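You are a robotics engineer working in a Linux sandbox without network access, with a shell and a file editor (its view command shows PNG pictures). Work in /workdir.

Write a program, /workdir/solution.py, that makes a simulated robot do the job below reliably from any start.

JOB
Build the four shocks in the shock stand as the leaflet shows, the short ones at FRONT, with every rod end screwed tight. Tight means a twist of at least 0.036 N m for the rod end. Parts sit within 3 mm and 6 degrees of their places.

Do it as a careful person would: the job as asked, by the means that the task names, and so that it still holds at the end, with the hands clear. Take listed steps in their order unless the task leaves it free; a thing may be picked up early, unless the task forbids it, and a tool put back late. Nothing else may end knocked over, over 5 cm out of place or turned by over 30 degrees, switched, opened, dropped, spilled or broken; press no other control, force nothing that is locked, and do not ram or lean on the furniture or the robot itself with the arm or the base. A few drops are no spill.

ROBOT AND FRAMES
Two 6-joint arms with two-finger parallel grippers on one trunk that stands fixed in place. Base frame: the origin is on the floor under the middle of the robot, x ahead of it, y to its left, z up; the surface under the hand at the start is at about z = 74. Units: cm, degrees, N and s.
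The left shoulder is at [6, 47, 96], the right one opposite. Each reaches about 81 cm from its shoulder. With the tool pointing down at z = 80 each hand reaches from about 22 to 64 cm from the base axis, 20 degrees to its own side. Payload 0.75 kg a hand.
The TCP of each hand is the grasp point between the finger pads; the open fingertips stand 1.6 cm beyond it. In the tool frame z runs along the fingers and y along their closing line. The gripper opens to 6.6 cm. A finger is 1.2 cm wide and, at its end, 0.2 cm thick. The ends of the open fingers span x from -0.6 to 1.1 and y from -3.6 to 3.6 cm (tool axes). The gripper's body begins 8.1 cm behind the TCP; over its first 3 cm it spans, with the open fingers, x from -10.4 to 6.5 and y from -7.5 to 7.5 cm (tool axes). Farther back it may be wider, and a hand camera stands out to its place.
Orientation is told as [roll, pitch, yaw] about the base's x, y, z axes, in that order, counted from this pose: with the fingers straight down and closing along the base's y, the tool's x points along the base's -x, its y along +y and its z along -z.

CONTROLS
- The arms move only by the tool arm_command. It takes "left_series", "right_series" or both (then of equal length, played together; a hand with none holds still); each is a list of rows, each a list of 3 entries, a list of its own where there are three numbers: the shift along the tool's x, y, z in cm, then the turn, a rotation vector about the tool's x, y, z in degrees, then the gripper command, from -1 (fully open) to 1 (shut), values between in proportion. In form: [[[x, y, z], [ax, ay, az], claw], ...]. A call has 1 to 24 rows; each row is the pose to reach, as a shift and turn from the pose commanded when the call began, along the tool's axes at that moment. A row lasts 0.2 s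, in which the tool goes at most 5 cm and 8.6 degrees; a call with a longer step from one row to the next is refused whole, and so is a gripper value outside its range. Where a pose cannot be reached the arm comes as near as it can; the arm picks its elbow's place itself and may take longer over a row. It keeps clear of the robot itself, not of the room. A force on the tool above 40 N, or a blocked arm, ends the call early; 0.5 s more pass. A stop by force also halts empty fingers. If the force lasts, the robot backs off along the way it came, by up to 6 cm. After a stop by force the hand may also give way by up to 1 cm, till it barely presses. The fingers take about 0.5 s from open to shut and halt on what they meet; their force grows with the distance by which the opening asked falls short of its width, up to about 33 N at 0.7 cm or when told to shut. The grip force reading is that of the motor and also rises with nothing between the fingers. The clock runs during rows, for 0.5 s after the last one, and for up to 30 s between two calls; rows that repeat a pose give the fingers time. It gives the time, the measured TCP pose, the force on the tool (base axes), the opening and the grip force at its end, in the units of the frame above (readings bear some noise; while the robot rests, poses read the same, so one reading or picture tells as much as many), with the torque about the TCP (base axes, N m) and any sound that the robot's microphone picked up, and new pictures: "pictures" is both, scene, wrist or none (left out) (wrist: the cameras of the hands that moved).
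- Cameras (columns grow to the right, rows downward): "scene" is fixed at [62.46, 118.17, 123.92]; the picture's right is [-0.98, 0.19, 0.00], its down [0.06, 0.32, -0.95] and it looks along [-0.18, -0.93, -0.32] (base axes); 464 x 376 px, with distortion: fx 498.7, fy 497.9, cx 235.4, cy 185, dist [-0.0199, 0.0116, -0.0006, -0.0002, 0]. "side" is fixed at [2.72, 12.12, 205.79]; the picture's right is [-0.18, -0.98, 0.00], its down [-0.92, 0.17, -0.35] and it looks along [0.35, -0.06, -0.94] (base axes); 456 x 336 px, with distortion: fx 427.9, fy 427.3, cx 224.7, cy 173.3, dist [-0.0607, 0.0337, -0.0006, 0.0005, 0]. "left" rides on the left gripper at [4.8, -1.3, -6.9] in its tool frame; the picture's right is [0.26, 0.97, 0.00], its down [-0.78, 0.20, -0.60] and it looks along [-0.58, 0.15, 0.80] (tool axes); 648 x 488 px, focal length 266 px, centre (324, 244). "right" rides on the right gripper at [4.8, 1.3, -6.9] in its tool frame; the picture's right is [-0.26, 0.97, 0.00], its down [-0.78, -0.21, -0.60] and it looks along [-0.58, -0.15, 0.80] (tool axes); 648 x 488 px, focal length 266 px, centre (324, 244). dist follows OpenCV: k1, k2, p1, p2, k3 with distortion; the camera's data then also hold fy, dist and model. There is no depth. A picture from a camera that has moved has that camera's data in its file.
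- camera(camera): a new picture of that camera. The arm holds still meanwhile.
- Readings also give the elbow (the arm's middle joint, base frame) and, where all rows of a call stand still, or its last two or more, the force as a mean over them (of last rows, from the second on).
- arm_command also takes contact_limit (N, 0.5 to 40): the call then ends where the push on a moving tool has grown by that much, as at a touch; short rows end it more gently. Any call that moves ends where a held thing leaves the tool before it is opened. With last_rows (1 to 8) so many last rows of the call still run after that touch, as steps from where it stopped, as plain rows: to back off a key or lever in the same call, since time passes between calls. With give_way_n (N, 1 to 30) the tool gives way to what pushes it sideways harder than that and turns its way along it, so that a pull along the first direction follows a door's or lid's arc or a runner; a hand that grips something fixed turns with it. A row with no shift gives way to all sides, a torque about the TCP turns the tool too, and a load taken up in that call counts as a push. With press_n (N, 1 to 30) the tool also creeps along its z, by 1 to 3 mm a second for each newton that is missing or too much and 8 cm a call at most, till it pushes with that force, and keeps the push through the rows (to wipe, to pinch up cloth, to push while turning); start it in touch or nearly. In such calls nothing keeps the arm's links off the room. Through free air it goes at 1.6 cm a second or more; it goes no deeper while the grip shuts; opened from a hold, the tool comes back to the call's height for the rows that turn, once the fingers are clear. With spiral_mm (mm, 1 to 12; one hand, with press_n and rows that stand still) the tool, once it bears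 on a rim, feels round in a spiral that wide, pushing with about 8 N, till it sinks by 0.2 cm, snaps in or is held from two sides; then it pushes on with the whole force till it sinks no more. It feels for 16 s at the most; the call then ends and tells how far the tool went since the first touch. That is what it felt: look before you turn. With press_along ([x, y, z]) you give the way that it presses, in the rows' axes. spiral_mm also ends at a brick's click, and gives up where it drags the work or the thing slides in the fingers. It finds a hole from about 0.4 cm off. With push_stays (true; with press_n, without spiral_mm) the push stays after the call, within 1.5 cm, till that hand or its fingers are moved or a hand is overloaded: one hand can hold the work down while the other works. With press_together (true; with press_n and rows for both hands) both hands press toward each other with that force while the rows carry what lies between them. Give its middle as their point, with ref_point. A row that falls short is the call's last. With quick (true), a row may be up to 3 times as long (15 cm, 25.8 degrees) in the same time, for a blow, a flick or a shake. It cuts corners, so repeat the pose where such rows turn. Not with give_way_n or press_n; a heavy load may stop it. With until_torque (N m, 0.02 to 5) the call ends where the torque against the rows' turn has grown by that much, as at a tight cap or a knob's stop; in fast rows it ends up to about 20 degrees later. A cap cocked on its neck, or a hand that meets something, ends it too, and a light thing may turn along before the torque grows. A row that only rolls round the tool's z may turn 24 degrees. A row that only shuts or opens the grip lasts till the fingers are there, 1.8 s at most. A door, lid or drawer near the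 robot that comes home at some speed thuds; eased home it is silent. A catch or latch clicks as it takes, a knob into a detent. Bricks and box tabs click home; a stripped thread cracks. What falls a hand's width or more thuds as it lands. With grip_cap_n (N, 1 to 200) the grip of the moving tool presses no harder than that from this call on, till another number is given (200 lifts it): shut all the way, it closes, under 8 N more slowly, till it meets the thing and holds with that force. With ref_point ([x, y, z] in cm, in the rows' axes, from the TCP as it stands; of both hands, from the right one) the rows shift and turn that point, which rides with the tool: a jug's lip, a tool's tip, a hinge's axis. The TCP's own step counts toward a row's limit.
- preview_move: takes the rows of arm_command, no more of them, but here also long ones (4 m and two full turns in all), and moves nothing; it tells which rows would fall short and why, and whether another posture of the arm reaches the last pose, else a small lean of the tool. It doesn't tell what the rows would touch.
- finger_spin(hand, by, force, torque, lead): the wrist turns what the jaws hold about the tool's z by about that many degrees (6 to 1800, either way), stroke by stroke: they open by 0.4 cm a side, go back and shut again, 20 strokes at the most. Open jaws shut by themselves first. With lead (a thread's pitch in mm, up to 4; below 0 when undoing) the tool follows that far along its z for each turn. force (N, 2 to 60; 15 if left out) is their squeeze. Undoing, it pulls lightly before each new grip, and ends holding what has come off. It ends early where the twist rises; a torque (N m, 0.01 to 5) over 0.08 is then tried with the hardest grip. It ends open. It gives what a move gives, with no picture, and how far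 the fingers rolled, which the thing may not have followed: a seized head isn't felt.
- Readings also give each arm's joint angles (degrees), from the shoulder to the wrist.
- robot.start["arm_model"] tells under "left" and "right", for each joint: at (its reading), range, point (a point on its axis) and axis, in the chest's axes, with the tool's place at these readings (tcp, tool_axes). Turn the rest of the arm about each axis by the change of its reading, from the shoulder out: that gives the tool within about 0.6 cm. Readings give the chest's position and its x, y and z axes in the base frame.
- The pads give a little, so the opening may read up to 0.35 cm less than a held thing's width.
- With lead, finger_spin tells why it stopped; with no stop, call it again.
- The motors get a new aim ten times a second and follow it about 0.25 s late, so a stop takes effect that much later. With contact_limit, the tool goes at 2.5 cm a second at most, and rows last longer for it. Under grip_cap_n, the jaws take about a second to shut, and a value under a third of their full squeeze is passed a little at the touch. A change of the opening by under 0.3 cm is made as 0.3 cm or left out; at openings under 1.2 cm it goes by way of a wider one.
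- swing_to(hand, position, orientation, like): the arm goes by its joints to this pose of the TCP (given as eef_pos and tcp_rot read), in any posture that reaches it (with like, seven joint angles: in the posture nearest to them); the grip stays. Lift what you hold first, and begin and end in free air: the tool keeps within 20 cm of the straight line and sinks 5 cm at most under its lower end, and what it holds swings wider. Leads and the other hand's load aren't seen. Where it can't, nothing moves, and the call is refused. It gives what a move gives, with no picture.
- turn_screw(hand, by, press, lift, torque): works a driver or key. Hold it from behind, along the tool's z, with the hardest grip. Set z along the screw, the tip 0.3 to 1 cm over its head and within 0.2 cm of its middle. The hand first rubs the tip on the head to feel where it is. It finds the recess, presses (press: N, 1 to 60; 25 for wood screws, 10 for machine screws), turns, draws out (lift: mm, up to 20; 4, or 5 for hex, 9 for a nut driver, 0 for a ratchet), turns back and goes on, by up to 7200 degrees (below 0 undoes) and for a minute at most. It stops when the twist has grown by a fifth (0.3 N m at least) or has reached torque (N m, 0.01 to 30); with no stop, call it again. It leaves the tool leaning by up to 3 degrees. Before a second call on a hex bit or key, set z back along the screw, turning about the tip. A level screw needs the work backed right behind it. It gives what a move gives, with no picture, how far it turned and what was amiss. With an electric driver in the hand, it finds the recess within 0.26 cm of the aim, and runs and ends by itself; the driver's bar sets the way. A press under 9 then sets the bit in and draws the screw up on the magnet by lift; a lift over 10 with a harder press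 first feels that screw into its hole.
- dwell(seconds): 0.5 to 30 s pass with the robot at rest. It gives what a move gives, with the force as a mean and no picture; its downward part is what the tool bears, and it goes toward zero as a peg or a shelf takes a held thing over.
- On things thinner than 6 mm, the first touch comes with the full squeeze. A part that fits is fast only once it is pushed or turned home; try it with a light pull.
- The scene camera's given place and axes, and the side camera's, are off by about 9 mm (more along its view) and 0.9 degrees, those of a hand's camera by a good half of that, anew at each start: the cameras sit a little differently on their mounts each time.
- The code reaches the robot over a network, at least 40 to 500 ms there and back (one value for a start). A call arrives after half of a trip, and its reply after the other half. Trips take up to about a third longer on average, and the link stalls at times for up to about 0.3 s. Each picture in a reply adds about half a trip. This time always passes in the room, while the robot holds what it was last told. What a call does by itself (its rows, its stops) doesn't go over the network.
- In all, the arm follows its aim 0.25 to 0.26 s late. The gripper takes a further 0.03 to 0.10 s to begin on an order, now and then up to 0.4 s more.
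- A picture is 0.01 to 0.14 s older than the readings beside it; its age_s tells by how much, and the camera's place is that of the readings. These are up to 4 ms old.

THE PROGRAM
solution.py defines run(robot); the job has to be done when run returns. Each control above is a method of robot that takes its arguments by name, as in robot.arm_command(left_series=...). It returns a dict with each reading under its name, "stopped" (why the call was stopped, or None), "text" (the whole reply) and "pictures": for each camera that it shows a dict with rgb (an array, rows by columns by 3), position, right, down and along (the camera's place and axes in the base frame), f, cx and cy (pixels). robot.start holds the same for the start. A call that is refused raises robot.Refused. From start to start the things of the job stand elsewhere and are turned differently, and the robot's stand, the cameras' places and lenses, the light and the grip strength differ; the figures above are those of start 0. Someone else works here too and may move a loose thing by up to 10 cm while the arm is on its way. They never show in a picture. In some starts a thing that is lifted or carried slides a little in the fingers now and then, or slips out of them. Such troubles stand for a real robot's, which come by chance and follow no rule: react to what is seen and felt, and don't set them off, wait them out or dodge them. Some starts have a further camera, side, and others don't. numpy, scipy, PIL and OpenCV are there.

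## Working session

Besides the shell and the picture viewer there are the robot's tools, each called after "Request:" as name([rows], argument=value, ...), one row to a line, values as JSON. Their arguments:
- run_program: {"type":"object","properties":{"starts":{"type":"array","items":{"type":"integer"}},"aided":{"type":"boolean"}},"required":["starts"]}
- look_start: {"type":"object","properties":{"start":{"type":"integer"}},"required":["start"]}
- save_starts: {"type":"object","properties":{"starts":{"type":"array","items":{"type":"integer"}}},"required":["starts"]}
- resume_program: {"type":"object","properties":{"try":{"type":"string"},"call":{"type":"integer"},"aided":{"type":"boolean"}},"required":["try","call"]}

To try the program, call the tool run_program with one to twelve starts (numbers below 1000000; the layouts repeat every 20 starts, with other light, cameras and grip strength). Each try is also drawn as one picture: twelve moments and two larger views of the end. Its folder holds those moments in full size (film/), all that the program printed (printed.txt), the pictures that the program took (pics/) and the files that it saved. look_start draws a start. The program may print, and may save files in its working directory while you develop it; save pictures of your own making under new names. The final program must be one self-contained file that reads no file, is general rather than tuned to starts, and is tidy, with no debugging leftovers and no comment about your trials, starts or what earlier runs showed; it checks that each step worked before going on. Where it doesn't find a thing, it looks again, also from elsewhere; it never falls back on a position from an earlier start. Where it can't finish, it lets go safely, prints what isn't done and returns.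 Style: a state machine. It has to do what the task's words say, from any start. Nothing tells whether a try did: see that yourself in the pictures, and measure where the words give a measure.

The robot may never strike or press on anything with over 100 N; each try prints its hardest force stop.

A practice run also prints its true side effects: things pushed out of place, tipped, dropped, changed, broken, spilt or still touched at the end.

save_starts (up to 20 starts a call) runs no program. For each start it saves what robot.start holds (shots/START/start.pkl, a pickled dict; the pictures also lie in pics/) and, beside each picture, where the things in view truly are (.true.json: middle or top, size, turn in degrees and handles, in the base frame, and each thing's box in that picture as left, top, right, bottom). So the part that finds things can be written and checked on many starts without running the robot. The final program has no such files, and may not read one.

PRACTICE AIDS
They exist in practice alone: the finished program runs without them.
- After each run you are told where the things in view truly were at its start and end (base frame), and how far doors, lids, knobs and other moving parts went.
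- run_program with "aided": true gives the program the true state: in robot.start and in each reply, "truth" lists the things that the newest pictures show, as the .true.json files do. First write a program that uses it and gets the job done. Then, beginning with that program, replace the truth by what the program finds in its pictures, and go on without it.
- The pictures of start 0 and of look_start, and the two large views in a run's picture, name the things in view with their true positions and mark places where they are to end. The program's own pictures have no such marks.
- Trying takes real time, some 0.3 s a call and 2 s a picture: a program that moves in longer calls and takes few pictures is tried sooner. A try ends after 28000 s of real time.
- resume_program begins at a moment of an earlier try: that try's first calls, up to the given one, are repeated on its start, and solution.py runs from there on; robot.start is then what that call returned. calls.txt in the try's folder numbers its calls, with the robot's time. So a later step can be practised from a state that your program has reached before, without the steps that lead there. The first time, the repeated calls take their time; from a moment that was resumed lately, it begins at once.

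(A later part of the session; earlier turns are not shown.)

```bash
cd /workdir; ls runs/029_start138 runs/029_start138/film; ls runs/029_start138/pics | tail -60 | tr '\n' ' '; awk '$1>=560' runs/029_start138/calls.txt | awk '{printf "%s:%s:%s ", $1,$2,substr($4,1,3)}'
```

```text
runs/029_start138:
calls.txt
film
film.png
pics
printed.txt
solution.py

runs/029_start138/film:
00_0s.png
01_42s.png
02_96s.png
03_159s.png
04_226s.png
05_367s.png
06_522s.png
07_800s.png
08_936s.png
09_1096s.png
10_1357s.png
11_1570s.png
606_left.json 606_left.png 610_left.json 610_left.png 613_left.json 613_left.png 616_left.json 616_left.png 619_right.json 619_right.png 628_right.json 628_right.png 630_left.json 630_left.png 637_left.json 637_left.png 640_left.json 640_left.png 644_left.json 644_left.png 645_right.json 645_right.png 664_right.json 664_right.png 668_right.json 668_right.png 671_right.json 671_right.png 675_right.json 675_right.png 679_right.json 679_right.png 682_right.json 682_right.png 685_right.json 685_right.png 695_right.json 695_right.png 697_left.json 697_left.png 704_left.json 704_left.png 708_left.json 708_left.png 712_left.json 712_left.png 713_right.json 713_right.png 732_right.json 732_right.png 737_right.json 737_right.png 741_right.json 741_right.png 745_right.json 745_right.png 748_right.json 748_right.png 751_right.json 751_right.png 560:1211.8:arm 561:1212.0:cam 562:1217.1:arm 563:1217.4:cam 564:1220.1:arm 565:1221.4:arm 566:1222.8:arm 567:1224.0:arm 568:1225.9:arm 569:1230.5:arm 570:1236.2:arm 571:1237.4:arm 572:1237.6:cam 573:1242.4:arm 574:1242.6:cam 575:1244.1:arm 576:1245.5:arm 577:1247.0:arm 578:1248.3:arm 579:1249.7:arm 580:1251.7:arm 581:1252.0:cam 582:1253.7:arm 583:1255.2:arm 584:1255.5:cam 585:1257.4:arm 586:1258.6:arm 587:1260.3:arm 588:1260.6:cam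 589:1261.0:cam 590:1265.4:arm 591:1270.7:arm 592:1272.8:arm 593:1278.5:arm 594:1284.1:arm 595:1289.6:arm 596:1295.2:arm 597:1300.8:arm 598:1306.3:arm 599:1311.8:arm 600:1317.4:arm 601:1323.0:arm 602:1328.6:arm 603:1334.2:arm 604:1339.8:arm 605:1345.8:arm 606:1348.6:arm 607:1348.8:cam 608:1357.0:arm 609:1360.0:arm 610:1360.3:cam 611:1368.2:arm 612:1371.2:arm 613:1371.4:cam 614:1373.0:arm 615:1375.2:arm 616:1376.3:arm 617:1376.6:cam 618:1378.3:arm 619:1380.4:arm 620:1381.5:arm 621:1381.8:cam 622:1383.2:arm 623:1385.2:arm 624:1385.5:cam 625:1391.6:arm 626:1393.3:arm 627:1393.5:cam 628:1396.4:arm 629:1397.8:arm 630:1399.2:arm 631:1400.5:arm 632:1401.9:arm 633:1403.3:arm 634:1404.4:arm 635:1406.4:arm 636:1411.8:arm 637:1412.1:cam 638:1417.3:arm 639:1417.6:cam 640:1419.1:arm 641:1420.5:arm 642:1421.8:arm 643:1423.1:arm 644:1424.7:arm 645:1426.7:arm 646:1426.9:cam 647:1428.8:arm 648:1430.3:arm 649:1430.5:cam 650:1432.5:arm 651:1433.6:arm 652:1435.4:arm 653:1435.6:cam 654:1436.0:cam 655:1441.3:arm 656:1447.1:arm 657:1448.9:arm 658:1451.0:arm 659:1456.7:arm 660:1462.2:arm 661:1467.8:arm 662:1473.3:arm 663:1479.0:arm 664:1484.5:arm 665:1490.1:arm 666:1495.9:arm 667:1501.5:arm 668:1507.1:arm 669:1512.7:arm 670:1518.2:arm 671:1519.4:arm 672:1519.7:cam 673:1527.5:arm 674:1530.2:arm 675:1531.5:arm 676:1532.9:arm 677:1533.2:cam 678:1540.9:arm 679:1544.3:arm 680:1548.0:arm 681:1548.2:cam 682:1550.1:arm 683:1552.4:arm 684:1553.5:arm 685:1553.8:cam 686:1556.2:arm 687:1557.8:arm 688:1558.0:cam 689:1559.4:arm 690:1561.4:arm 691:1561.7:cam 692:1562.9:swi 693:1568.5:arm 694:1569.4:arm 
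```

View /workdir/runs/029_start138/film.png

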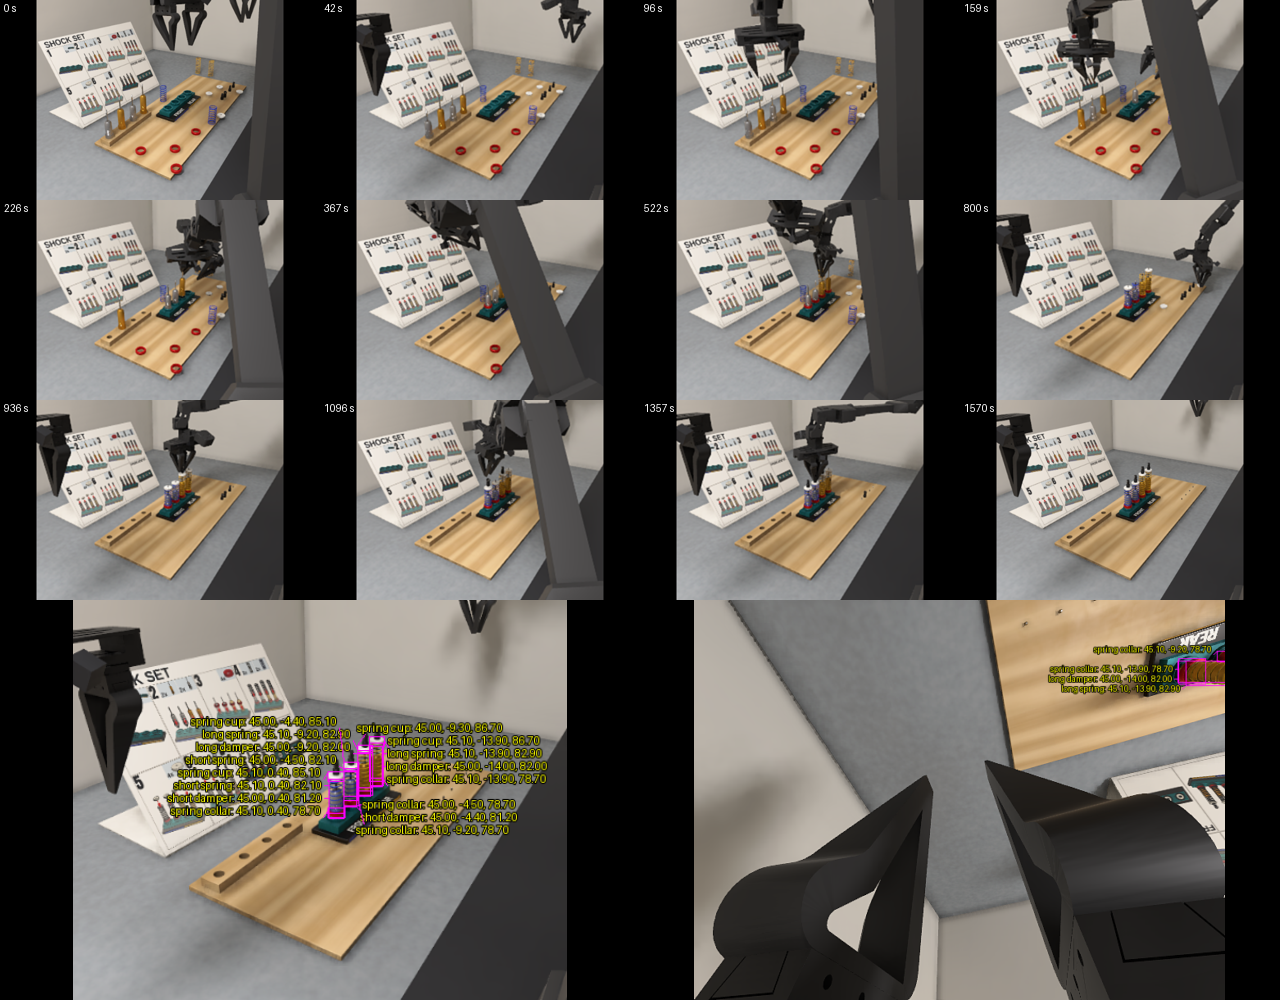

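Request:
run_program(starts=[139,143,144,146])

```text
start 139: the program ran to its end; ended at 1764 s after 828 calls; force stops 0; side effects: none; picture: runs/030_start139/film.png
truly, at the start (base frame, cm): short damper middle [56.5, 6.2, 80.4], turned -90.0 degrees; spring collar middle [38.5, 16.2, 75.3], turned -90.0 degrees; short spring middle [59.7, -5.6, 77.9], turned -9.0 degrees; spring cup middle [37.4, -4.4, 75.3], turned -47.0 degrees; short damper middle [56.5, 17.2, 80.4], turned -65.0 degrees; spring collar middle [38.5, 10.4, 75.3], turned -90.0 degrees; short spring middle [44.0, -25.4, 77.9], turned -104.0 degrees; spring cup middle [38.5, -8.9, 75.3], turned -90.0 degrees; long damper middle [56.5, 0.7, 81.2], turned -110.0 degrees; spring collar middle [34.2, 3.6, 75.3], turned -1.0 degrees; long spring middle [38.0, -48.9, 77.8], turned -3.0 degrees; spring cup middle [36.5, -13.8, 75.3], turned -64.0 degrees; long damper middle [56.5, 11.7, 81.2], turned -80.0 degrees; spring collar middle [47.2, 29.7, 74.4], turned 124.0 degrees; long spring middle [64.2, -39.7, 75.2], turned 88.0 degrees; spring cup middle [34.8, -18.6, 75.3], turned -114.0 degrees
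truly, at the end (base frame, cm): short damper middle [50.0, -4.7, 81.2], turned -90.0 degrees; spring collar middle [50.0, -9.4, 78.7], turned -155.0 degrees; short spring middle [50.1, -4.7, 82.1], turned -31.0 degrees; spring cup middle [50.1, -9.4, 85.1], turned -55.0 degrees; short damper middle [50.1, -9.4, 81.2], turned -91.0 degrees; spring collar middle [50.0, -19.0, 78.7], turned -112.0 degrees; short spring middle [50.0, -9.4, 82.1], turned -65.0 degrees; spring cup middle [50.0, -4.7, 85.1], turned -111.0 degrees; long damper middle [50.0, -19.1, 82.0], turned -90.0 degrees; spring collar middle [50.0, -14.1, 78.7], turned 22.0 degrees; long spring middle [50.0, -14.1, 82.9], turned 33.0 degrees; spring cup middle [50.0, -14.2, 86.7], turned -72.0 degrees; long damper middle [50.0, -14.1, 82.0], turned -90.0 degrees; spring collar middle [50.0, -4.7, 78.7], turned 132.0 degrees; long spring middle [50.0, -19.1, 82.9], turned 57.0 degrees; spring cup middle [50.0, -19.1, 86.7], turned -121.0 degrees
In place: the long damper of shock 4
In place: the short damper of shock 1
In place: the short damper of shock 2
In place: the long damper of shock 3
In place: the collar of shock 4
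In place: the collar of shock 3
In place: the collar of shock 1
In place: the collar of shock 2
In place: the long spring of shock 3
In place: the short spring of shock 2
In place: the short spring of shock 1
In place: the long spring of shock 4
In place: the cup of shock 3
In place: the cup of shock 4
In place: the cup of shock 1
In place: the cup of shock 2
In place: the rod end of shock 2
Tight: the rod end of shock 2
In place: the rod end of shock 1
Tight: the rod end of shock 1
In place: the rod end of shock 3
Tight: the rod end of shock 3
In place: the rod end of shock 4
Tight: the rod end of shock 4
All four shocks are built and their rod ends are tight.

start 143: the program ran to its end; ended at 1915 s after 819 calls; force stops 0; side effects: none; picture: runs/030_start143/film.png
truly, at the start (base frame, cm): short damper middle [51.5, 1.2, 80.4], turned -90.0 degrees; spring collar middle [29.6, 12.1, 75.3], turned 47.0 degrees; short spring middle [58.9, -21.3, 75.2], turned -93.0 degrees; spring cup middle [32.8, -9.8, 75.3], turned -76.0 degrees; short damper middle [51.5, 12.2, 80.4], turned -65.0 degrees; spring collar middle [26.1, 21.2, 74.4], turned 105.0 degrees; short spring middle [43.5, -33.3, 77.9], turned -90.0 degrees; spring cup middle [39.2, -38.3, 75.3], turned -21.0 degrees; long damper middle [51.5, -4.3, 81.2], turned -110.0 degrees; spring collar middle [33.5, -0.4, 75.3], turned -90.0 degrees; long spring middle [60.0, -51.6, 75.2], turned 67.0 degrees; spring cup middle [29.3, -24.4, 75.3], turned 8.0 degrees; long damper middle [51.5, 6.7, 81.2], turned -80.0 degrees; spring collar middle [39.6, 24.3, 74.4], turned 128.0 degrees; long spring middle [49.2, -54.1, 75.3], turned 6.0 degrees; spring cup middle [29.5, -17.0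, 75.3], turned -177.0 degrees
truly, at the end (base frame, cm): short damper middle [44.9, -14.5, 81.2], turned -89.0 degrees; spring collar middle [44.9, -24.0, 78.7], turned -7.0 degrees; short spring middle [45.0, -9.7, 82.1], turned 100.0 degrees; spring cup middle [44.9, -19.3, 86.7], turned -103.0 degrees; short damper middle [45.0, -9.6, 81.2], turned -89.0 degrees; spring collar middle [44.9, -14.4, 78.7], turned 159.0 degrees; short spring middle [44.9, -14.4, 82.1], turned -52.0 degrees; spring cup middle [45.0, -9.6, 85.1], turned 2.0 degrees; long damper middle [44.9, -24.0, 82.0], turned -90.0 degrees; spring collar middle [44.9, -19.2, 78.7], turned -61.0 degrees; long spring middle [44.9, -24.1, 82.9], turned 65.0 degrees; spring cup middle [44.9, -24.0, 86.7], turned -16.0 degrees; long damper middle [44.9, -19.3, 82.0], turned -90.0 degrees; spring collar middle [45.0, -9.6, 78.7], turned 143.0 degrees; long spring middle [44.8, -19.3, 82.9], turned -161.0 degrees; spring cup middle [44.9, -14.4, 85.1], turned -168.0 degrees
In place: the long damper of shock 4
In place: the short damper of shock 2
In place: the short damper of shock 1
In place: the long damper of shock 3
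In place: the collar of shock 4
Setback: the fingers missed a collar
In place: the collar of shock 1
Setback: a collar is not where it was
In place: the collar of shock 2
In place: the collar of shock 3
In place: the short spring of shock 2
In place: the long spring of shock 3
In place: the long spring of shock 4
In place: the short spring of shock 1
In place: the cup of shock 3
In place: the cup of shock 1
In place: the cup of shock 4
In place: the cup of shock 2
In place: the rod end of shock 4
Setback: the right arm stopped: stopped in row 9 (right hand): the held thing left the tool; the commanded pose is now the measured one
Tight: the rod end of shock 4
In place: the rod end of shock 3
Tight: the rod end of shock 3
In place: the rod end of shock 1
Tight: the rod end of shock 1
In place: the rod end of shock 2
Setback: the right arm stopped: stopped in row 10 (right hand): the held thing left the tool; the commanded pose is now the measured one
Tight: the rod end of shock 2
All four shocks are built and their rod ends are tight.

start 144: the program ran to its end; ended at 1805 s after 764 calls; force stops 0; side effects: none; picture: runs/030_start144/film.png
truly, at the start (base frame, cm): short damper middle [51.5, 11.2, 80.4], turned -90.0 degrees; spring collar middle [33.5, 21.2, 75.3], turned -90.0 degrees; short spring middle [58.0, -12.6, 75.3], turned -46.0 degrees; spring cup middle [41.5, -25.9, 75.3], turned -53.0 degrees; short damper middle [51.5, 22.2, 80.4], turned -65.0 degrees; spring collar middle [29.9, 14.9, 75.3], turned 178.0 degrees; short spring middle [29.2, -22.1, 77.9], turned -67.0 degrees; spring cup middle [33.5, -3.9, 75.3], turned -90.0 degrees; long damper middle [51.5, 5.7, 81.2], turned -110.0 degrees; spring collar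 middle [33.5, 9.6, 75.3], turned -90.0 degrees; long spring middle [39.8, -44.1, 77.8], turned 50.0 degrees; spring cup middle [29.1, -13.6, 75.3], turned -93.0 degrees; long damper middle [51.5, 16.7, 81.2], turned -80.0 degrees; spring collar middle [41.0, 21.2, 75.3], turned -90.0 degrees; long spring middle [52.4, -38.6, 78.7], turned -76.0 degrees; spring cup middle [33.5, -15.5, 75.3], turned -90.0 degrees
truly, at the end (base frame, cm): short damper middle [45.0, 0.4, 81.2], turned -89.0 degrees; spring collar middle [44.9, -4.4, 78.7], turned -80.0 degrees; short spring middle [45.0, 0.4, 82.1], turned -2.0 degrees; spring cup middle [45.1, -9.1, 86.7], turned -41.0 degrees; short damper middle [45.0, -4.5, 81.2], turned -90.0 degrees; spring collar middle [45.0, -9.2, 78.7], turned -172.0 degrees; short spring middle [45.0, -4.4, 82.1], turned -51.0 degrees; spring cup middle [45.0, 0.4, 85.1], turned -92.0 degrees; long damper middle [45.0, -9.2, 82.0], turned -90.0 degrees; spring collar middle [45.1, -14.0, 78.7], turned -112.0 degrees; long spring middle [45.0, -14.0, 82.9], turned 84.0 degrees; spring cup middle [45.0, -4.4, 85.1], turned -94.0 degrees; long damper middle [45.0, -14.0, 82.0], turned -90.0 degrees; spring collar middle [45.0, 0.4, 78.7], turned -78.0 degrees; long spring middle [45.0, -9.1, 82.9], turned -45.0 degrees; spring cup middle [45.0, -14.0, 86.7], turned -66.0 degrees
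In place: the short damper of shock 1
In place: the short damper of shock 2
In place: the long damper of shock 3
In place: the long damper of shock 4
In place: the collar of shock 4
In place: the collar of shock 1
In place: the collar of shock 3
In place: the collar of shock 2
In place: the long spring of shock 4
In place: the long spring of shock 3
In place: the short spring of shock 2
In place: the short spring of shock 1
In place: the cup of shock 3
In place: the cup of shock 1
In place: the cup of shock 4
In place: the cup of shock 2
In place: the rod end of shock 4
Tight: the rod end of shock 4
In place: the rod end of shock 2
Tight: the rod end of shock 2
In place: the rod end of shock 3
Tight: the rod end of shock 3
In place: the rod end of shock 1
Tight: the rod end of shock 1
All four shocks are built and their rod ends are tight.

start 146: the program ran to its end; ended at 1571 s after 723 calls; force stops 0; side effects: none; picture: runs/030_start146/film.png
truly, at the start (base frame, cm): short damper middle [56.5, 1.2, 80.4], turned -90.0 degrees; spring collar middle [38.5, 11.2, 75.3], turned -90.0 degrees; short spring middle [64.5, -18.9, 77.0], turned -170.0 degrees; spring cup middle [34.6, -9.0, 75.3], turned 46.0 degrees; short damper middle [56.5, 12.2, 80.4], turned -65.0 degrees; spring collar middle [33.7, 7.6, 75.2], turned -6.0 degrees; short spring middle [42.6, -32.2, 77.9], turned -137.0 degrees; spring cup middle [48.6, -40.4, 75.3], turned -4.0 degrees; long damper middle [56.5, -4.3, 81.2], turned -110.0 degrees; spring collar middle [34.9, -1.2, 75.3], turned 159.0 degrees; long spring middle [61.6, -53.3, 75.2], turned 14.0 degrees; spring cup middle [35.6, -23.6, 75.3], turned 27.0 degrees; long damper middle [56.5, 6.7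, 81.2], turned -80.0 degrees; spring collar middle [32.3, 21.1, 74.4], turned 84.0 degrees; long spring middle [54.4, -54.8, 75.3], turned 5.0 degrees; spring cup middle [35.3, -39.9, 75.3], turned 118.0 degrees
truly, at the end (base frame, cm): short damper middle [50.1, -14.4, 81.2], turned -90.0 degrees; spring collar middle [50.1, -24.0, 78.7], turned -98.0 degrees; short spring middle [50.0, -9.7, 82.1], turned -144.0 degrees; spring cup middle [50.1, -9.6, 85.1], turned 25.0 degrees; short damper middle [50.0, -9.6, 81.2], turned -90.0 degrees; spring collar middle [50.1, -19.2, 78.7], turned 72.0 degrees; short spring middle [50.1, -14.4, 82.1], turned -98.0 degrees; spring cup middle [50.1, -24.0, 86.7], turned 0.0 degrees; long damper middle [50.1, -24.0, 82.0], turned -90.0 degrees; spring collar middle [50.1, -14.4, 78.7], turned 165.0 degrees; long spring middle [50.1, -24.0, 82.9], turned 80.0 degrees; spring cup middle [50.1, -19.2, 86.7], turned 17.0 degrees; long damper middle [50.1, -19.2, 82.0], turned -91.0 degrees; spring collar middle [50.0, -9.7, 78.7], turned 120.0 degrees; long spring middle [50.1, -19.3, 82.9], turned -156.0 degrees; spring cup middle [50.1, -14.4, 85.1], turned 139.0 degrees
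In place: the long damper of shock 4
In place: the short damper of shock 2
In place: the short damper of shock 1
In place: the long damper of shock 3
In place: the collar of shock 2
In place: the collar of shock 4
In place: the collar of shock 1
In place: the collar of shock 3
In place: the short spring of shock 2
In place: the short spring of shock 1
Setback: a long spring is not where it was
In place: the long spring of shock 4
In place: the long spring of shock 3
In place: the cup of shock 3
In place: the cup of shock 4
In place: the cup of shock 1
In place: the cup of shock 2
In place: the rod end of shock 1
Tight: the rod end of shock 1
In place: the rod end of shock 4
Tight: the rod end of shock 4
In place: the rod end of shock 2
Tight: the rod end of shock 2
In place: the rod end of shock 3
Tight: the rod end of shock 3
All four shocks are built and their rod ends are tight.
```

```bash
cd /workdir && cat > /tmp/ends.py <<'E'
import sys,glob,cv2,numpy as np
tiles=[]
for d in sys.argv[1:]:
    im=cv2.imread(sorted(glob.glob(d+'/film/*.png'))[-1])
    hsv=cv2.cvtColor(im,cv2.COLOR_BGR2HSV).astype(int)
    teal=(hsv[...,0]>80)&(hsv[...,0]<100)&(hsv[...,1]>120)&(hsv[...,2]>25)
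    n,lab,st,c=cv2.connectedComponentsWithStats(cv2.dilate(teal.astype(np.uint8),np.ones((5,5))))
    k=1+st[1:,4].argmax(); x,y=c[k]; s=max(st[k,2],st[k,3],45)*1.0
    crop=cv2.getRectSubPix(im,(int(1.7*s),int(1.9*s)),(float(x),float(y-0.35*s)))
    t=cv2.resize(crop,(340,380),interpolation=cv2.INTER_CUBIC); cv2.putText(t,d[-3:],(5,22),0,0.7,(0,255,255),2); tiles.append(t)
cv2.imwrite('v/m.png',np.vstack([np.hstack(tiles[i:i+4]) for i in range(0,len(tiles),4)]))
E
python3 /tmp/ends.py runs/029_start* runs/030_start*
```

```text
(no output)
```

View /workdir/v/m.png

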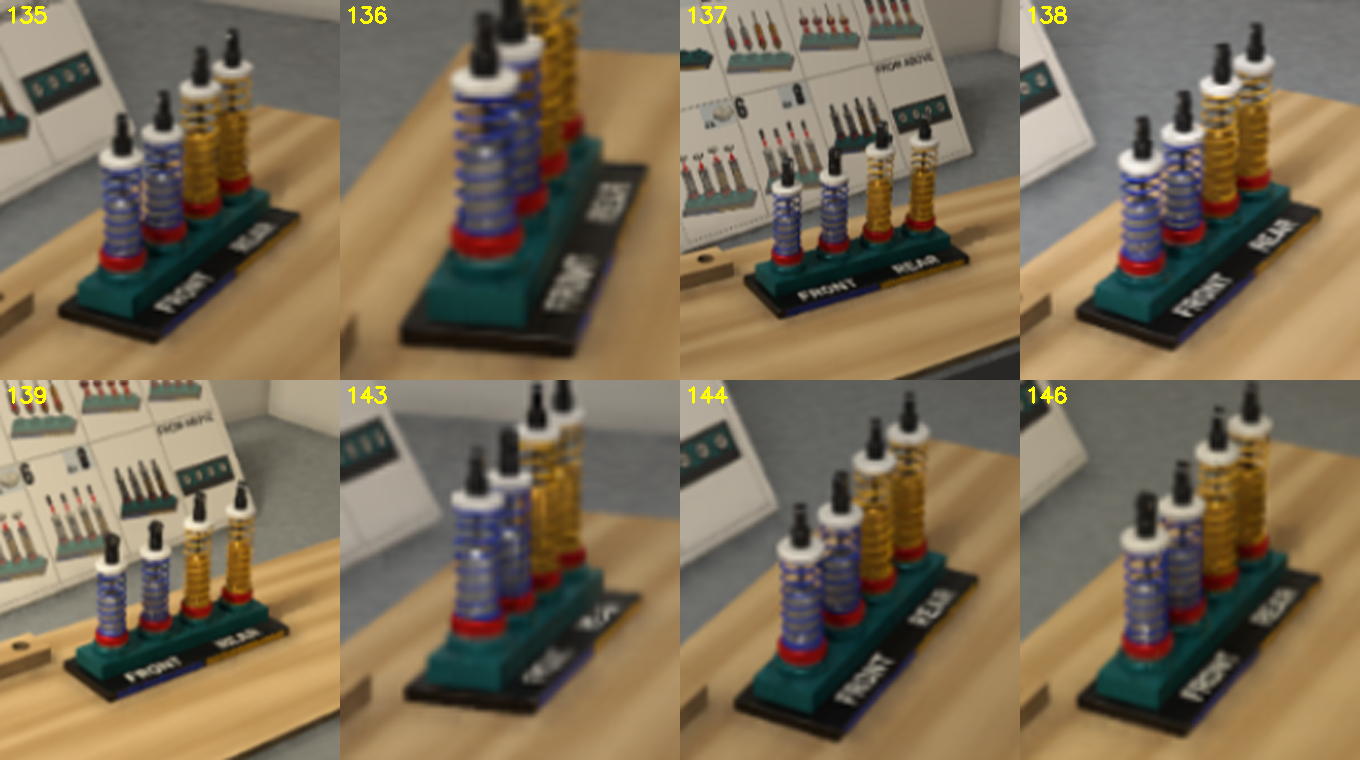

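Request:
run_program(starts=[147,150,160,162])

```text
start 147: the program ran to its end; ended at 1375 s after 683 calls; force stops 0; side effects: none; picture: runs/031_start147/film.png
truly, at the start (base frame, cm): short damper middle [51.5, 11.2, 80.4], turned -90.0 degrees; spring collar middle [33.5, 21.2, 75.3], turned -90.0 degrees; short spring middle [57.4, -1.6, 77.0], turned 163.0 degrees; spring cup middle [33.5, 1.9, 75.3], turned -90.0 degrees; short damper middle [51.5, 22.2, 80.4], turned -65.0 degrees; spring collar middle [33.5, 15.4, 75.3], turned -90.0 degrees; short spring middle [29.3, -30.2, 77.9], turned 26.0 degrees; spring cup middle [29.8, -17.4, 75.3], turned -73.0 degrees; long damper middle [51.5, 5.7, 81.2], turned -110.0 degrees; spring collar middle [33.5, 9.6, 75.3], turned -90.0 degrees; long spring middle [42.1, -32.1, 78.7], turned 127.0 degrees; spring cup middle [29.6, -11.1, 75.3], turned 64.0 degrees; long damper middle [51.5, 16.7, 81.2], turned -80.0 degrees; spring collar middle [44.7, 32.7, 74.4], turned -30.0 degrees; long spring middle [47.0, -44.5, 77.8], turned -111.0 degrees; spring cup middle [43.8, -24.9, 75.3], turned 63.0 degrees
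truly, at the end (base frame, cm): short damper middle [45.1, 0.4, 81.2], turned -89.0 degrees; spring collar middle [45.1, -4.4, 78.7], turned -95.0 degrees; short spring middle [45.1, 0.3, 82.1], turned 179.0 degrees; spring cup middle [45.1, 0.3, 85.1], turned -82.0 degrees; short damper middle [45.1, -4.4, 81.2], turned -91.0 degrees; spring collar middle [45.1, -9.2, 78.7], turned -62.0 degrees; short spring middle [45.1, -4.4, 82.1], turned 41.0 degrees; spring cup middle [45.1, -4.4, 85.1], turned -72.0 degrees; long damper middle [45.0, -9.2, 82.0], turned -89.0 degrees; spring collar middle [45.1, -13.9, 78.7], turned -93.0 degrees; long spring middle [45.0, -9.2, 82.9], turned 141.0 degrees; spring cup middle [45.1, -14.0, 86.7], turned 49.0 degrees; long damper middle [45.1, -14.0, 82.0], turned -90.0 degrees; spring collar middle [45.1, 0.3, 78.7], turned -61.0 degrees; long spring middle [45.1, -13.9, 82.9], turned -66.0 degrees; spring cup middle [45.0, -9.2, 86.7], turned 75.0 degrees
In place: the short damper of shock 1
In place: the short damper of shock 2
In place: the long damper of shock 3
In place: the long damper of shock 4
In place: the collar of shock 4
In place: the collar of shock 1
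In place: the collar of shock 2
In place: the collar of shock 3
In place: the long spring of shock 4
In place: the long spring of shock 3
In place: the short spring of shock 2
In place: the short spring of shock 1
In place: the cup of shock 3
In place: the cup of shock 4
In place: the cup of shock 2
In place: the cup of shock 1
In place: the rod end of shock 4
Tight: the rod end of shock 4
In place: the rod end of shock 2
Tight: the rod end of shock 2
In place: the rod end of shock 3
Tight: the rod end of shock 3
In place: the rod end of shock 1
Tight: the rod end of shock 1
All four shocks are built and their rod ends are tight.

start 150: the program ran to its end; ended at 1613 s after 704 calls; force stops 0; side effects: none; picture: runs/031_start150/film.png
truly, at the start (base frame, cm): short damper middle [56.5, 16.2, 80.4], turned -90.0 degrees; spring collar middle [38.5, 26.2, 75.3], turned -90.0 degrees; short spring middle [62.1, -4.8, 77.0], turned -52.0 degrees; spring cup middle [45.9, -17.9, 75.3], turned 70.0 degrees; short damper middle [56.5, 27.2, 80.4], turned -65.0 degrees; spring collar middle [45.1, 37.6, 74.4], turned -86.0 degrees; short spring middle [46.6, -23.3, 77.9], turned 6.0 degrees; spring cup middle [37.6, 3.9, 75.3], turned -59.0 degrees; long damper middle [56.5, 10.7, 81.2], turned -110.0 degrees; spring collar middle [38.5, 14.6, 75.3], turned -90.0 degrees; long spring middle [48.9, -37.7, 75.2], turned 4.0 degrees; spring cup middle [38.5, -4.7, 75.3], turned -90.0 degrees; long damper middle [56.5, 21.7, 81.2], turned -80.0 degrees; spring collar middle [29.9, 30.0, 74.4], turned -25.0 degrees; long spring middle [55.1, -41.2, 77.8], turned 160.0 degrees; spring cup middle [38.5, -10.5, 75.3], turned -90.0 degrees
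truly, at the end (base frame, cm): short damper middle [50.0, 5.5, 81.2], turned -90.0 degrees; spring collar middle [50.0, 5.5, 78.7], turned -61.0 degrees; short spring middle [50.0, 5.5, 82.1], turned -52.0 degrees; spring cup middle [49.9, -9.0, 86.7], turned 88.0 degrees; short damper middle [50.0, 0.7, 81.2], turned -89.0 degrees; spring collar middle [49.9, -4.2, 78.7], turned 162.0 degrees; short spring middle [50.0, 0.7, 82.1], turned 23.0 degrees; spring cup middle [49.9, -4.2, 86.7], turned -83.0 degrees; long damper middle [49.9, -4.2, 82.0], turned -90.0 degrees; spring collar middle [49.9, -9.0, 78.7], turned -81.0 degrees; long spring middle [49.9, -4.2, 82.9], turned -48.0 degrees; spring cup middle [50.0, 5.5, 85.1], turned -52.0 degrees; long damper middle [49.9, -9.0, 82.0], turned -90.0 degrees; spring collar middle [50.0, 0.7, 78.7], turned -153.0 degrees; long spring middle [49.9, -9.0, 82.9], turned -155.0 degrees; spring cup middle [50.0, 0.7, 85.1], turned -74.0 degrees
In place: the short damper of shock 1
In place: the short damper of shock 2
In place: the long damper of shock 3
In place: the long damper of shock 4
In place: the collar of shock 1
In place: the collar of shock 4
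Setback: the fingers missed a collar
In place: the collar of shock 3
Setback: a collar is not where it was
In place: the collar of shock 2
In place: the long spring of shock 4
In place: the short spring of shock 2
In place: the short spring of shock 1
In place: the long spring of shock 3
In place: the cup of shock 4
In place: the cup of shock 1
In place: the cup of shock 3
In place: the cup of shock 2
In place: the rod end of shock 4
Tight: the rod end of shock 4
In place: the rod end of shock 3
Tight: the rod end of shock 3
In place: the rod end of shock 1
Tight: the rod end of shock 1
In place: the rod end of shock 2
Tight: the rod end of shock 2
All four shocks are built and their rod ends are tight.

start 160: the program ran to its end; ended at 1365 s after 663 calls; force stops 0; side effects: none; picture: runs/031_start160/film.png
truly, at the start (base frame, cm): short damper middle [51.5, 16.2, 80.4], turned -90.0 degrees; spring collar middle [35.0, 35.7, 74.4], turned -95.0 degrees; short spring middle [57.3, -14.5, 77.0], turned 55.0 degrees; spring cup middle [33.5, 6.9, 75.3], turned -90.0 degrees; short damper middle [51.5, 27.2, 80.4], turned -65.0 degrees; spring collar middle [33.5, 20.4, 75.3], turned -90.0 degrees; short spring middle [37.5, -22.5, 77.9], turned 45.0 degrees; spring cup middle [30.0, 1.3, 75.3], turned 36.0 degrees; long damper middle [51.5, 10.7, 81.2], turned -110.0 degrees; spring collar middle [33.5, 14.6, 75.3], turned -90.0 degrees; long spring middle [38.8, -27.4, 78.7], turned 71.0 degrees; spring cup middle [39.6, -16.2, 75.3], turned 1.0 degrees; long damper middle [51.5, 21.7, 81.2], turned -80.0 degrees; spring collar middle [42.5, 39.4, 74.4], turned -126.0 degrees; long spring middle [46.7, -30.3, 78.7], turned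 -114.0 degrees; spring cup middle [42.7, -20.5, 75.3], turned -87.0 degrees
truly, at the end (base frame, cm): short damper middle [45.0, 5.4, 81.2], turned -90.0 degrees; spring collar middle [45.0, -4.2, 78.7], turned -117.0 degrees; short spring middle [45.0, 5.4, 82.1], turned 65.0 degrees; spring cup middle [45.0, 5.4, 85.1], turned -80.0 degrees; short damper middle [45.0, 0.6, 81.2], turned -89.0 degrees; spring collar middle [45.0, 5.3, 78.7], turned -90.0 degrees; short spring middle [45.1, 0.6, 82.1], turned 93.0 degrees; spring cup middle [45.0, 0.6, 85.1], turned 47.0 degrees; long damper middle [44.9, -4.3, 82.0], turned -90.0 degrees; spring collar middle [45.0, -9.0, 78.7], turned -83.0 degrees; long spring middle [44.9, -9.0, 82.9], turned 91.0 degrees; spring cup middle [44.9, -9.0, 86.7], turned 22.0 degrees; long damper middle [44.9, -9.0, 82.0], turned -88.0 degrees; spring collar middle [45.0, 0.7, 78.7], turned -155.0 degrees; long spring middle [45.0, -4.2, 82.9], turned -79.0 degrees; spring cup middle [44.9, -4.2, 86.7], turned -60.0 degrees
In place: the short damper of shock 1
In place: the short damper of shock 2
In place: the long damper of shock 3
In place: the long damper of shock 4
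In place: the collar of shock 1
In place: the collar of shock 4
In place: the collar of shock 2
In place: the collar of shock 3
In place: the long spring of shock 4
In place: the long spring of shock 3
In place: the short spring of shock 1
In place: the short spring of shock 2
In place: the cup of shock 3
In place: the cup of shock 1
In place: the cup of shock 2
In place: the cup of shock 4
In place: the rod end of shock 3
Tight: the rod end of shock 3
In place: the rod end of shock 4
Tight: the rod end of shock 4
In place: the rod end of shock 1
Tight: the rod end of shock 1
In place: the rod end of shock 2
Tight: the rod end of shock 2
All four shocks are built and their rod ends are tight.

start 162: the program ran to its end; ended at 1687 s after 733 calls; force stops 0; side effects: none; picture: runs/031_start162/film.png
truly, at the start (base frame, cm): short damper middle [56.5, -3.8, 80.4], turned -90.0 degrees; spring collar middle [38.5, 6.2, 75.3], turned -90.0 degrees; short spring middle [63.4, -17.8, 77.0], turned 170.0 degrees; spring cup middle [33.3, -23.3, 74.9], turned 78.0 degrees; short damper middle [56.5, 7.2, 80.4], turned -65.0 degrees; spring collar middle [33.7, -0.2, 75.2], turned 180.0 degrees; short spring middle [34.3, -34.1, 77.9], turned -13.0 degrees; spring cup middle [39.8, -28.0, 75.3], turned 66.0 degrees; long damper middle [56.5, -9.3, 81.2], turned -110.0 degrees; spring collar middle [38.5, -5.4, 75.3], turned -90.0 degrees; long spring middle [51.4, -53.2, 78.7], turned 178.0 degrees; spring cup middle [37.8, -11.7, 75.3], turned -128.0 degrees; long damper middle [56.5, 1.7, 81.2], turned -80.0 degrees; spring collar middle [46.0, 6.2, 75.3], turned -90.0 degrees; long spring middle [57.8, -53.2, 78.7], turned 88.0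 degrees; spring cup middle [43.1, -39.8, 75.3], turned -40.0 degrees
truly, at the end (base frame, cm): short damper middle [50.0, -19.4, 81.2], turned -90.0 degrees; spring collar middle [50.0, -29.1, 78.7], turned -114.0 degrees; short spring middle [50.0, -19.4, 82.1], turned -151.0 degrees; spring cup middle [50.1, -24.1, 86.7], turned 94.0 degrees; short damper middle [50.1, -14.6, 81.2], turned -90.0 degrees; spring collar middle [50.1, -24.1, 78.7], turned -121.0 degrees; short spring middle [50.2, -14.5, 82.1], turned -1.0 degrees; spring cup middle [50.1, -14.5, 85.1], turned 56.0 degrees; long damper middle [50.1, -24.1, 82.0], turned -90.0 degrees; spring collar middle [50.0, -19.4, 78.7], turned -69.0 degrees; long spring middle [50.0, -29.0, 82.9], turned -146.0 degrees; spring cup middle [50.0, -29.0, 86.7], turned -151.0 degrees; long damper middle [50.0, -29.0, 82.0], turned -90.0 degrees; spring collar middle [50.1, -14.5, 78.7], turned -174.0 degrees; long spring middle [50.2, -24.1, 82.9], turned 120.0 degrees; spring cup middle [50.0, -19.4, 85.1], turned -22.0 degrees
In place: the short damper of shock 2
In place: the long damper of shock 3
In place: the long damper of shock 4
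In place: the short damper of shock 1
In place: the collar of shock 4
In place: the collar of shock 2
In place: the collar of shock 1
In place: the collar of shock 3
In place: the long spring of shock 4
In place: the short spring of shock 1
In place: the long spring of shock 3
In place: the short spring of shock 2
In place: the cup of shock 4
In place: the cup of shock 2
In place: the cup of shock 1
In place: the cup of shock 3
In place: the rod end of shock 2
Tight: the rod end of shock 2
In place: the rod end of shock 1
Tight: the rod end of shock 1
In place: the rod end of shock 4
Tight: the rod end of shock 4
In place: the rod end of shock 3
Tight: the rod end of shock 3
All four shocks are built and their rod ends are tight.
```

```bash
cd /workdir && md5sum solution.py runs/029_start135/solution.py runs/031_start162/solution.py && sed -i 's/int(1.7\*s),int(1.9\*s)/int(2.1*s),int(2.35*s)/; s/y-0.35\*s/y-0.5*s/' /tmp/ends.py && python3 /tmp/ends.py runs/031_start* runs/029_start136 runs/030_start143 runs/030_start146 runs/029_start138; cat runs/029_start*/printed.txt runs/03[01]_start*/printed.txt | grep Setback | sed -E 's/row [0-9]+/row N/' | cut -c1-110 | sort | uniq -c; grep -c "^Tight" runs/029_start*/printed.txt runs/03[01]_start*/printed.txt | tr '\n' ' '
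```

```text
908047dc2e563b95782e8c946e4c1852  solution.py
908047dc2e563b95782e8c946e4c1852  runs/029_start135/solution.py
908047dc2e563b95782e8c946e4c1852  runs/031_start162/solution.py
      2 Setback: a collar is not where it was
      2 Setback: a cup sits badly in the fingers
      1 Setback: a long spring is not where it was
      2 Setback: the fingers missed a collar
      1 Setback: the fingers missed a cup
      4 Setback: the right arm stopped: stopped in row N (right hand): the held thing left the tool; the commanded pos
runs/029_start135/printed.txt:4 runs/029_start136/printed.txt:4 runs/029_start137/printed.txt:4 runs/029_start138/printed.txt:4 runs/030_start139/printed.txt:4 runs/030_start143/printed.txt:4 runs/030_start144/printed.txt:4 runs/030_start146/printed.txt:4 runs/031_start147/printed.txt:4 runs/031_start150/printed.txt:4 runs/031_start160/printed.txt:4 runs/031_start162/printed.txt:4 
```

View /workdir/v/m.png

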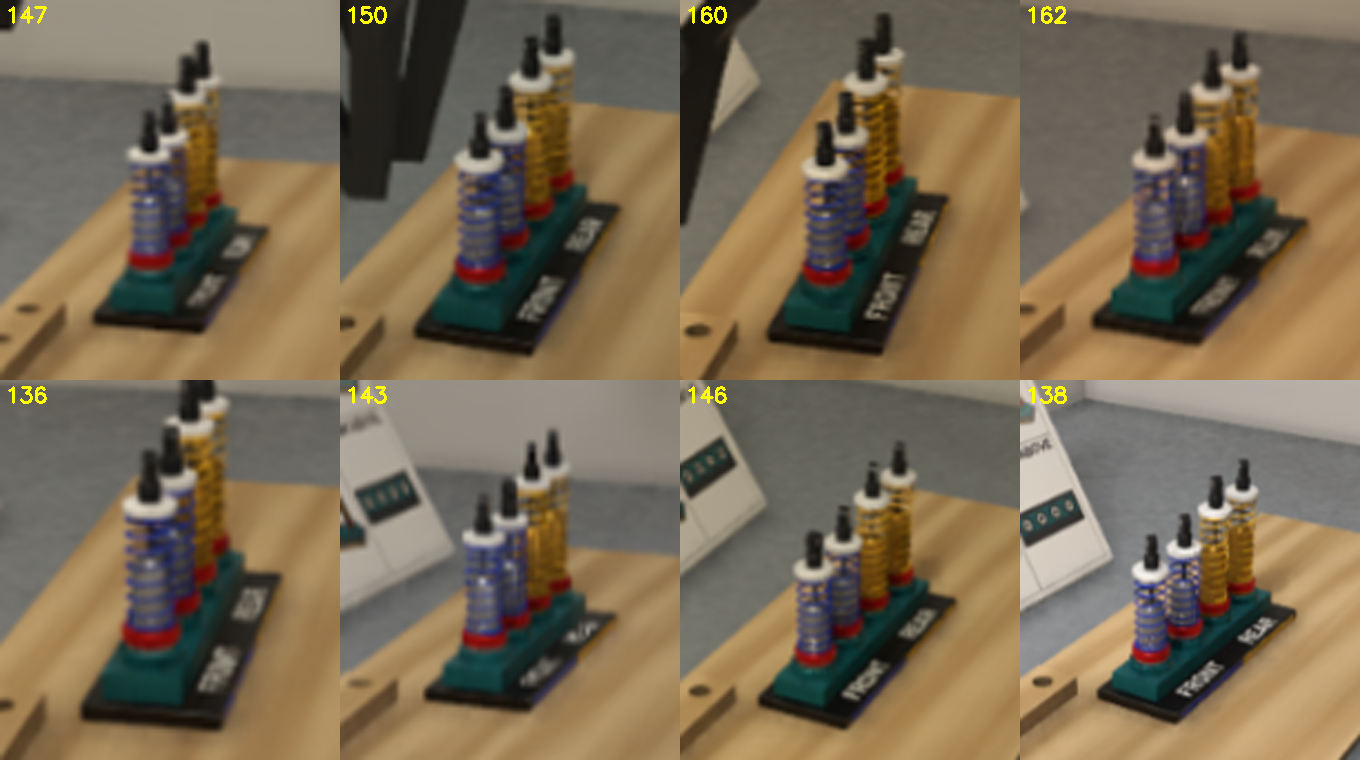

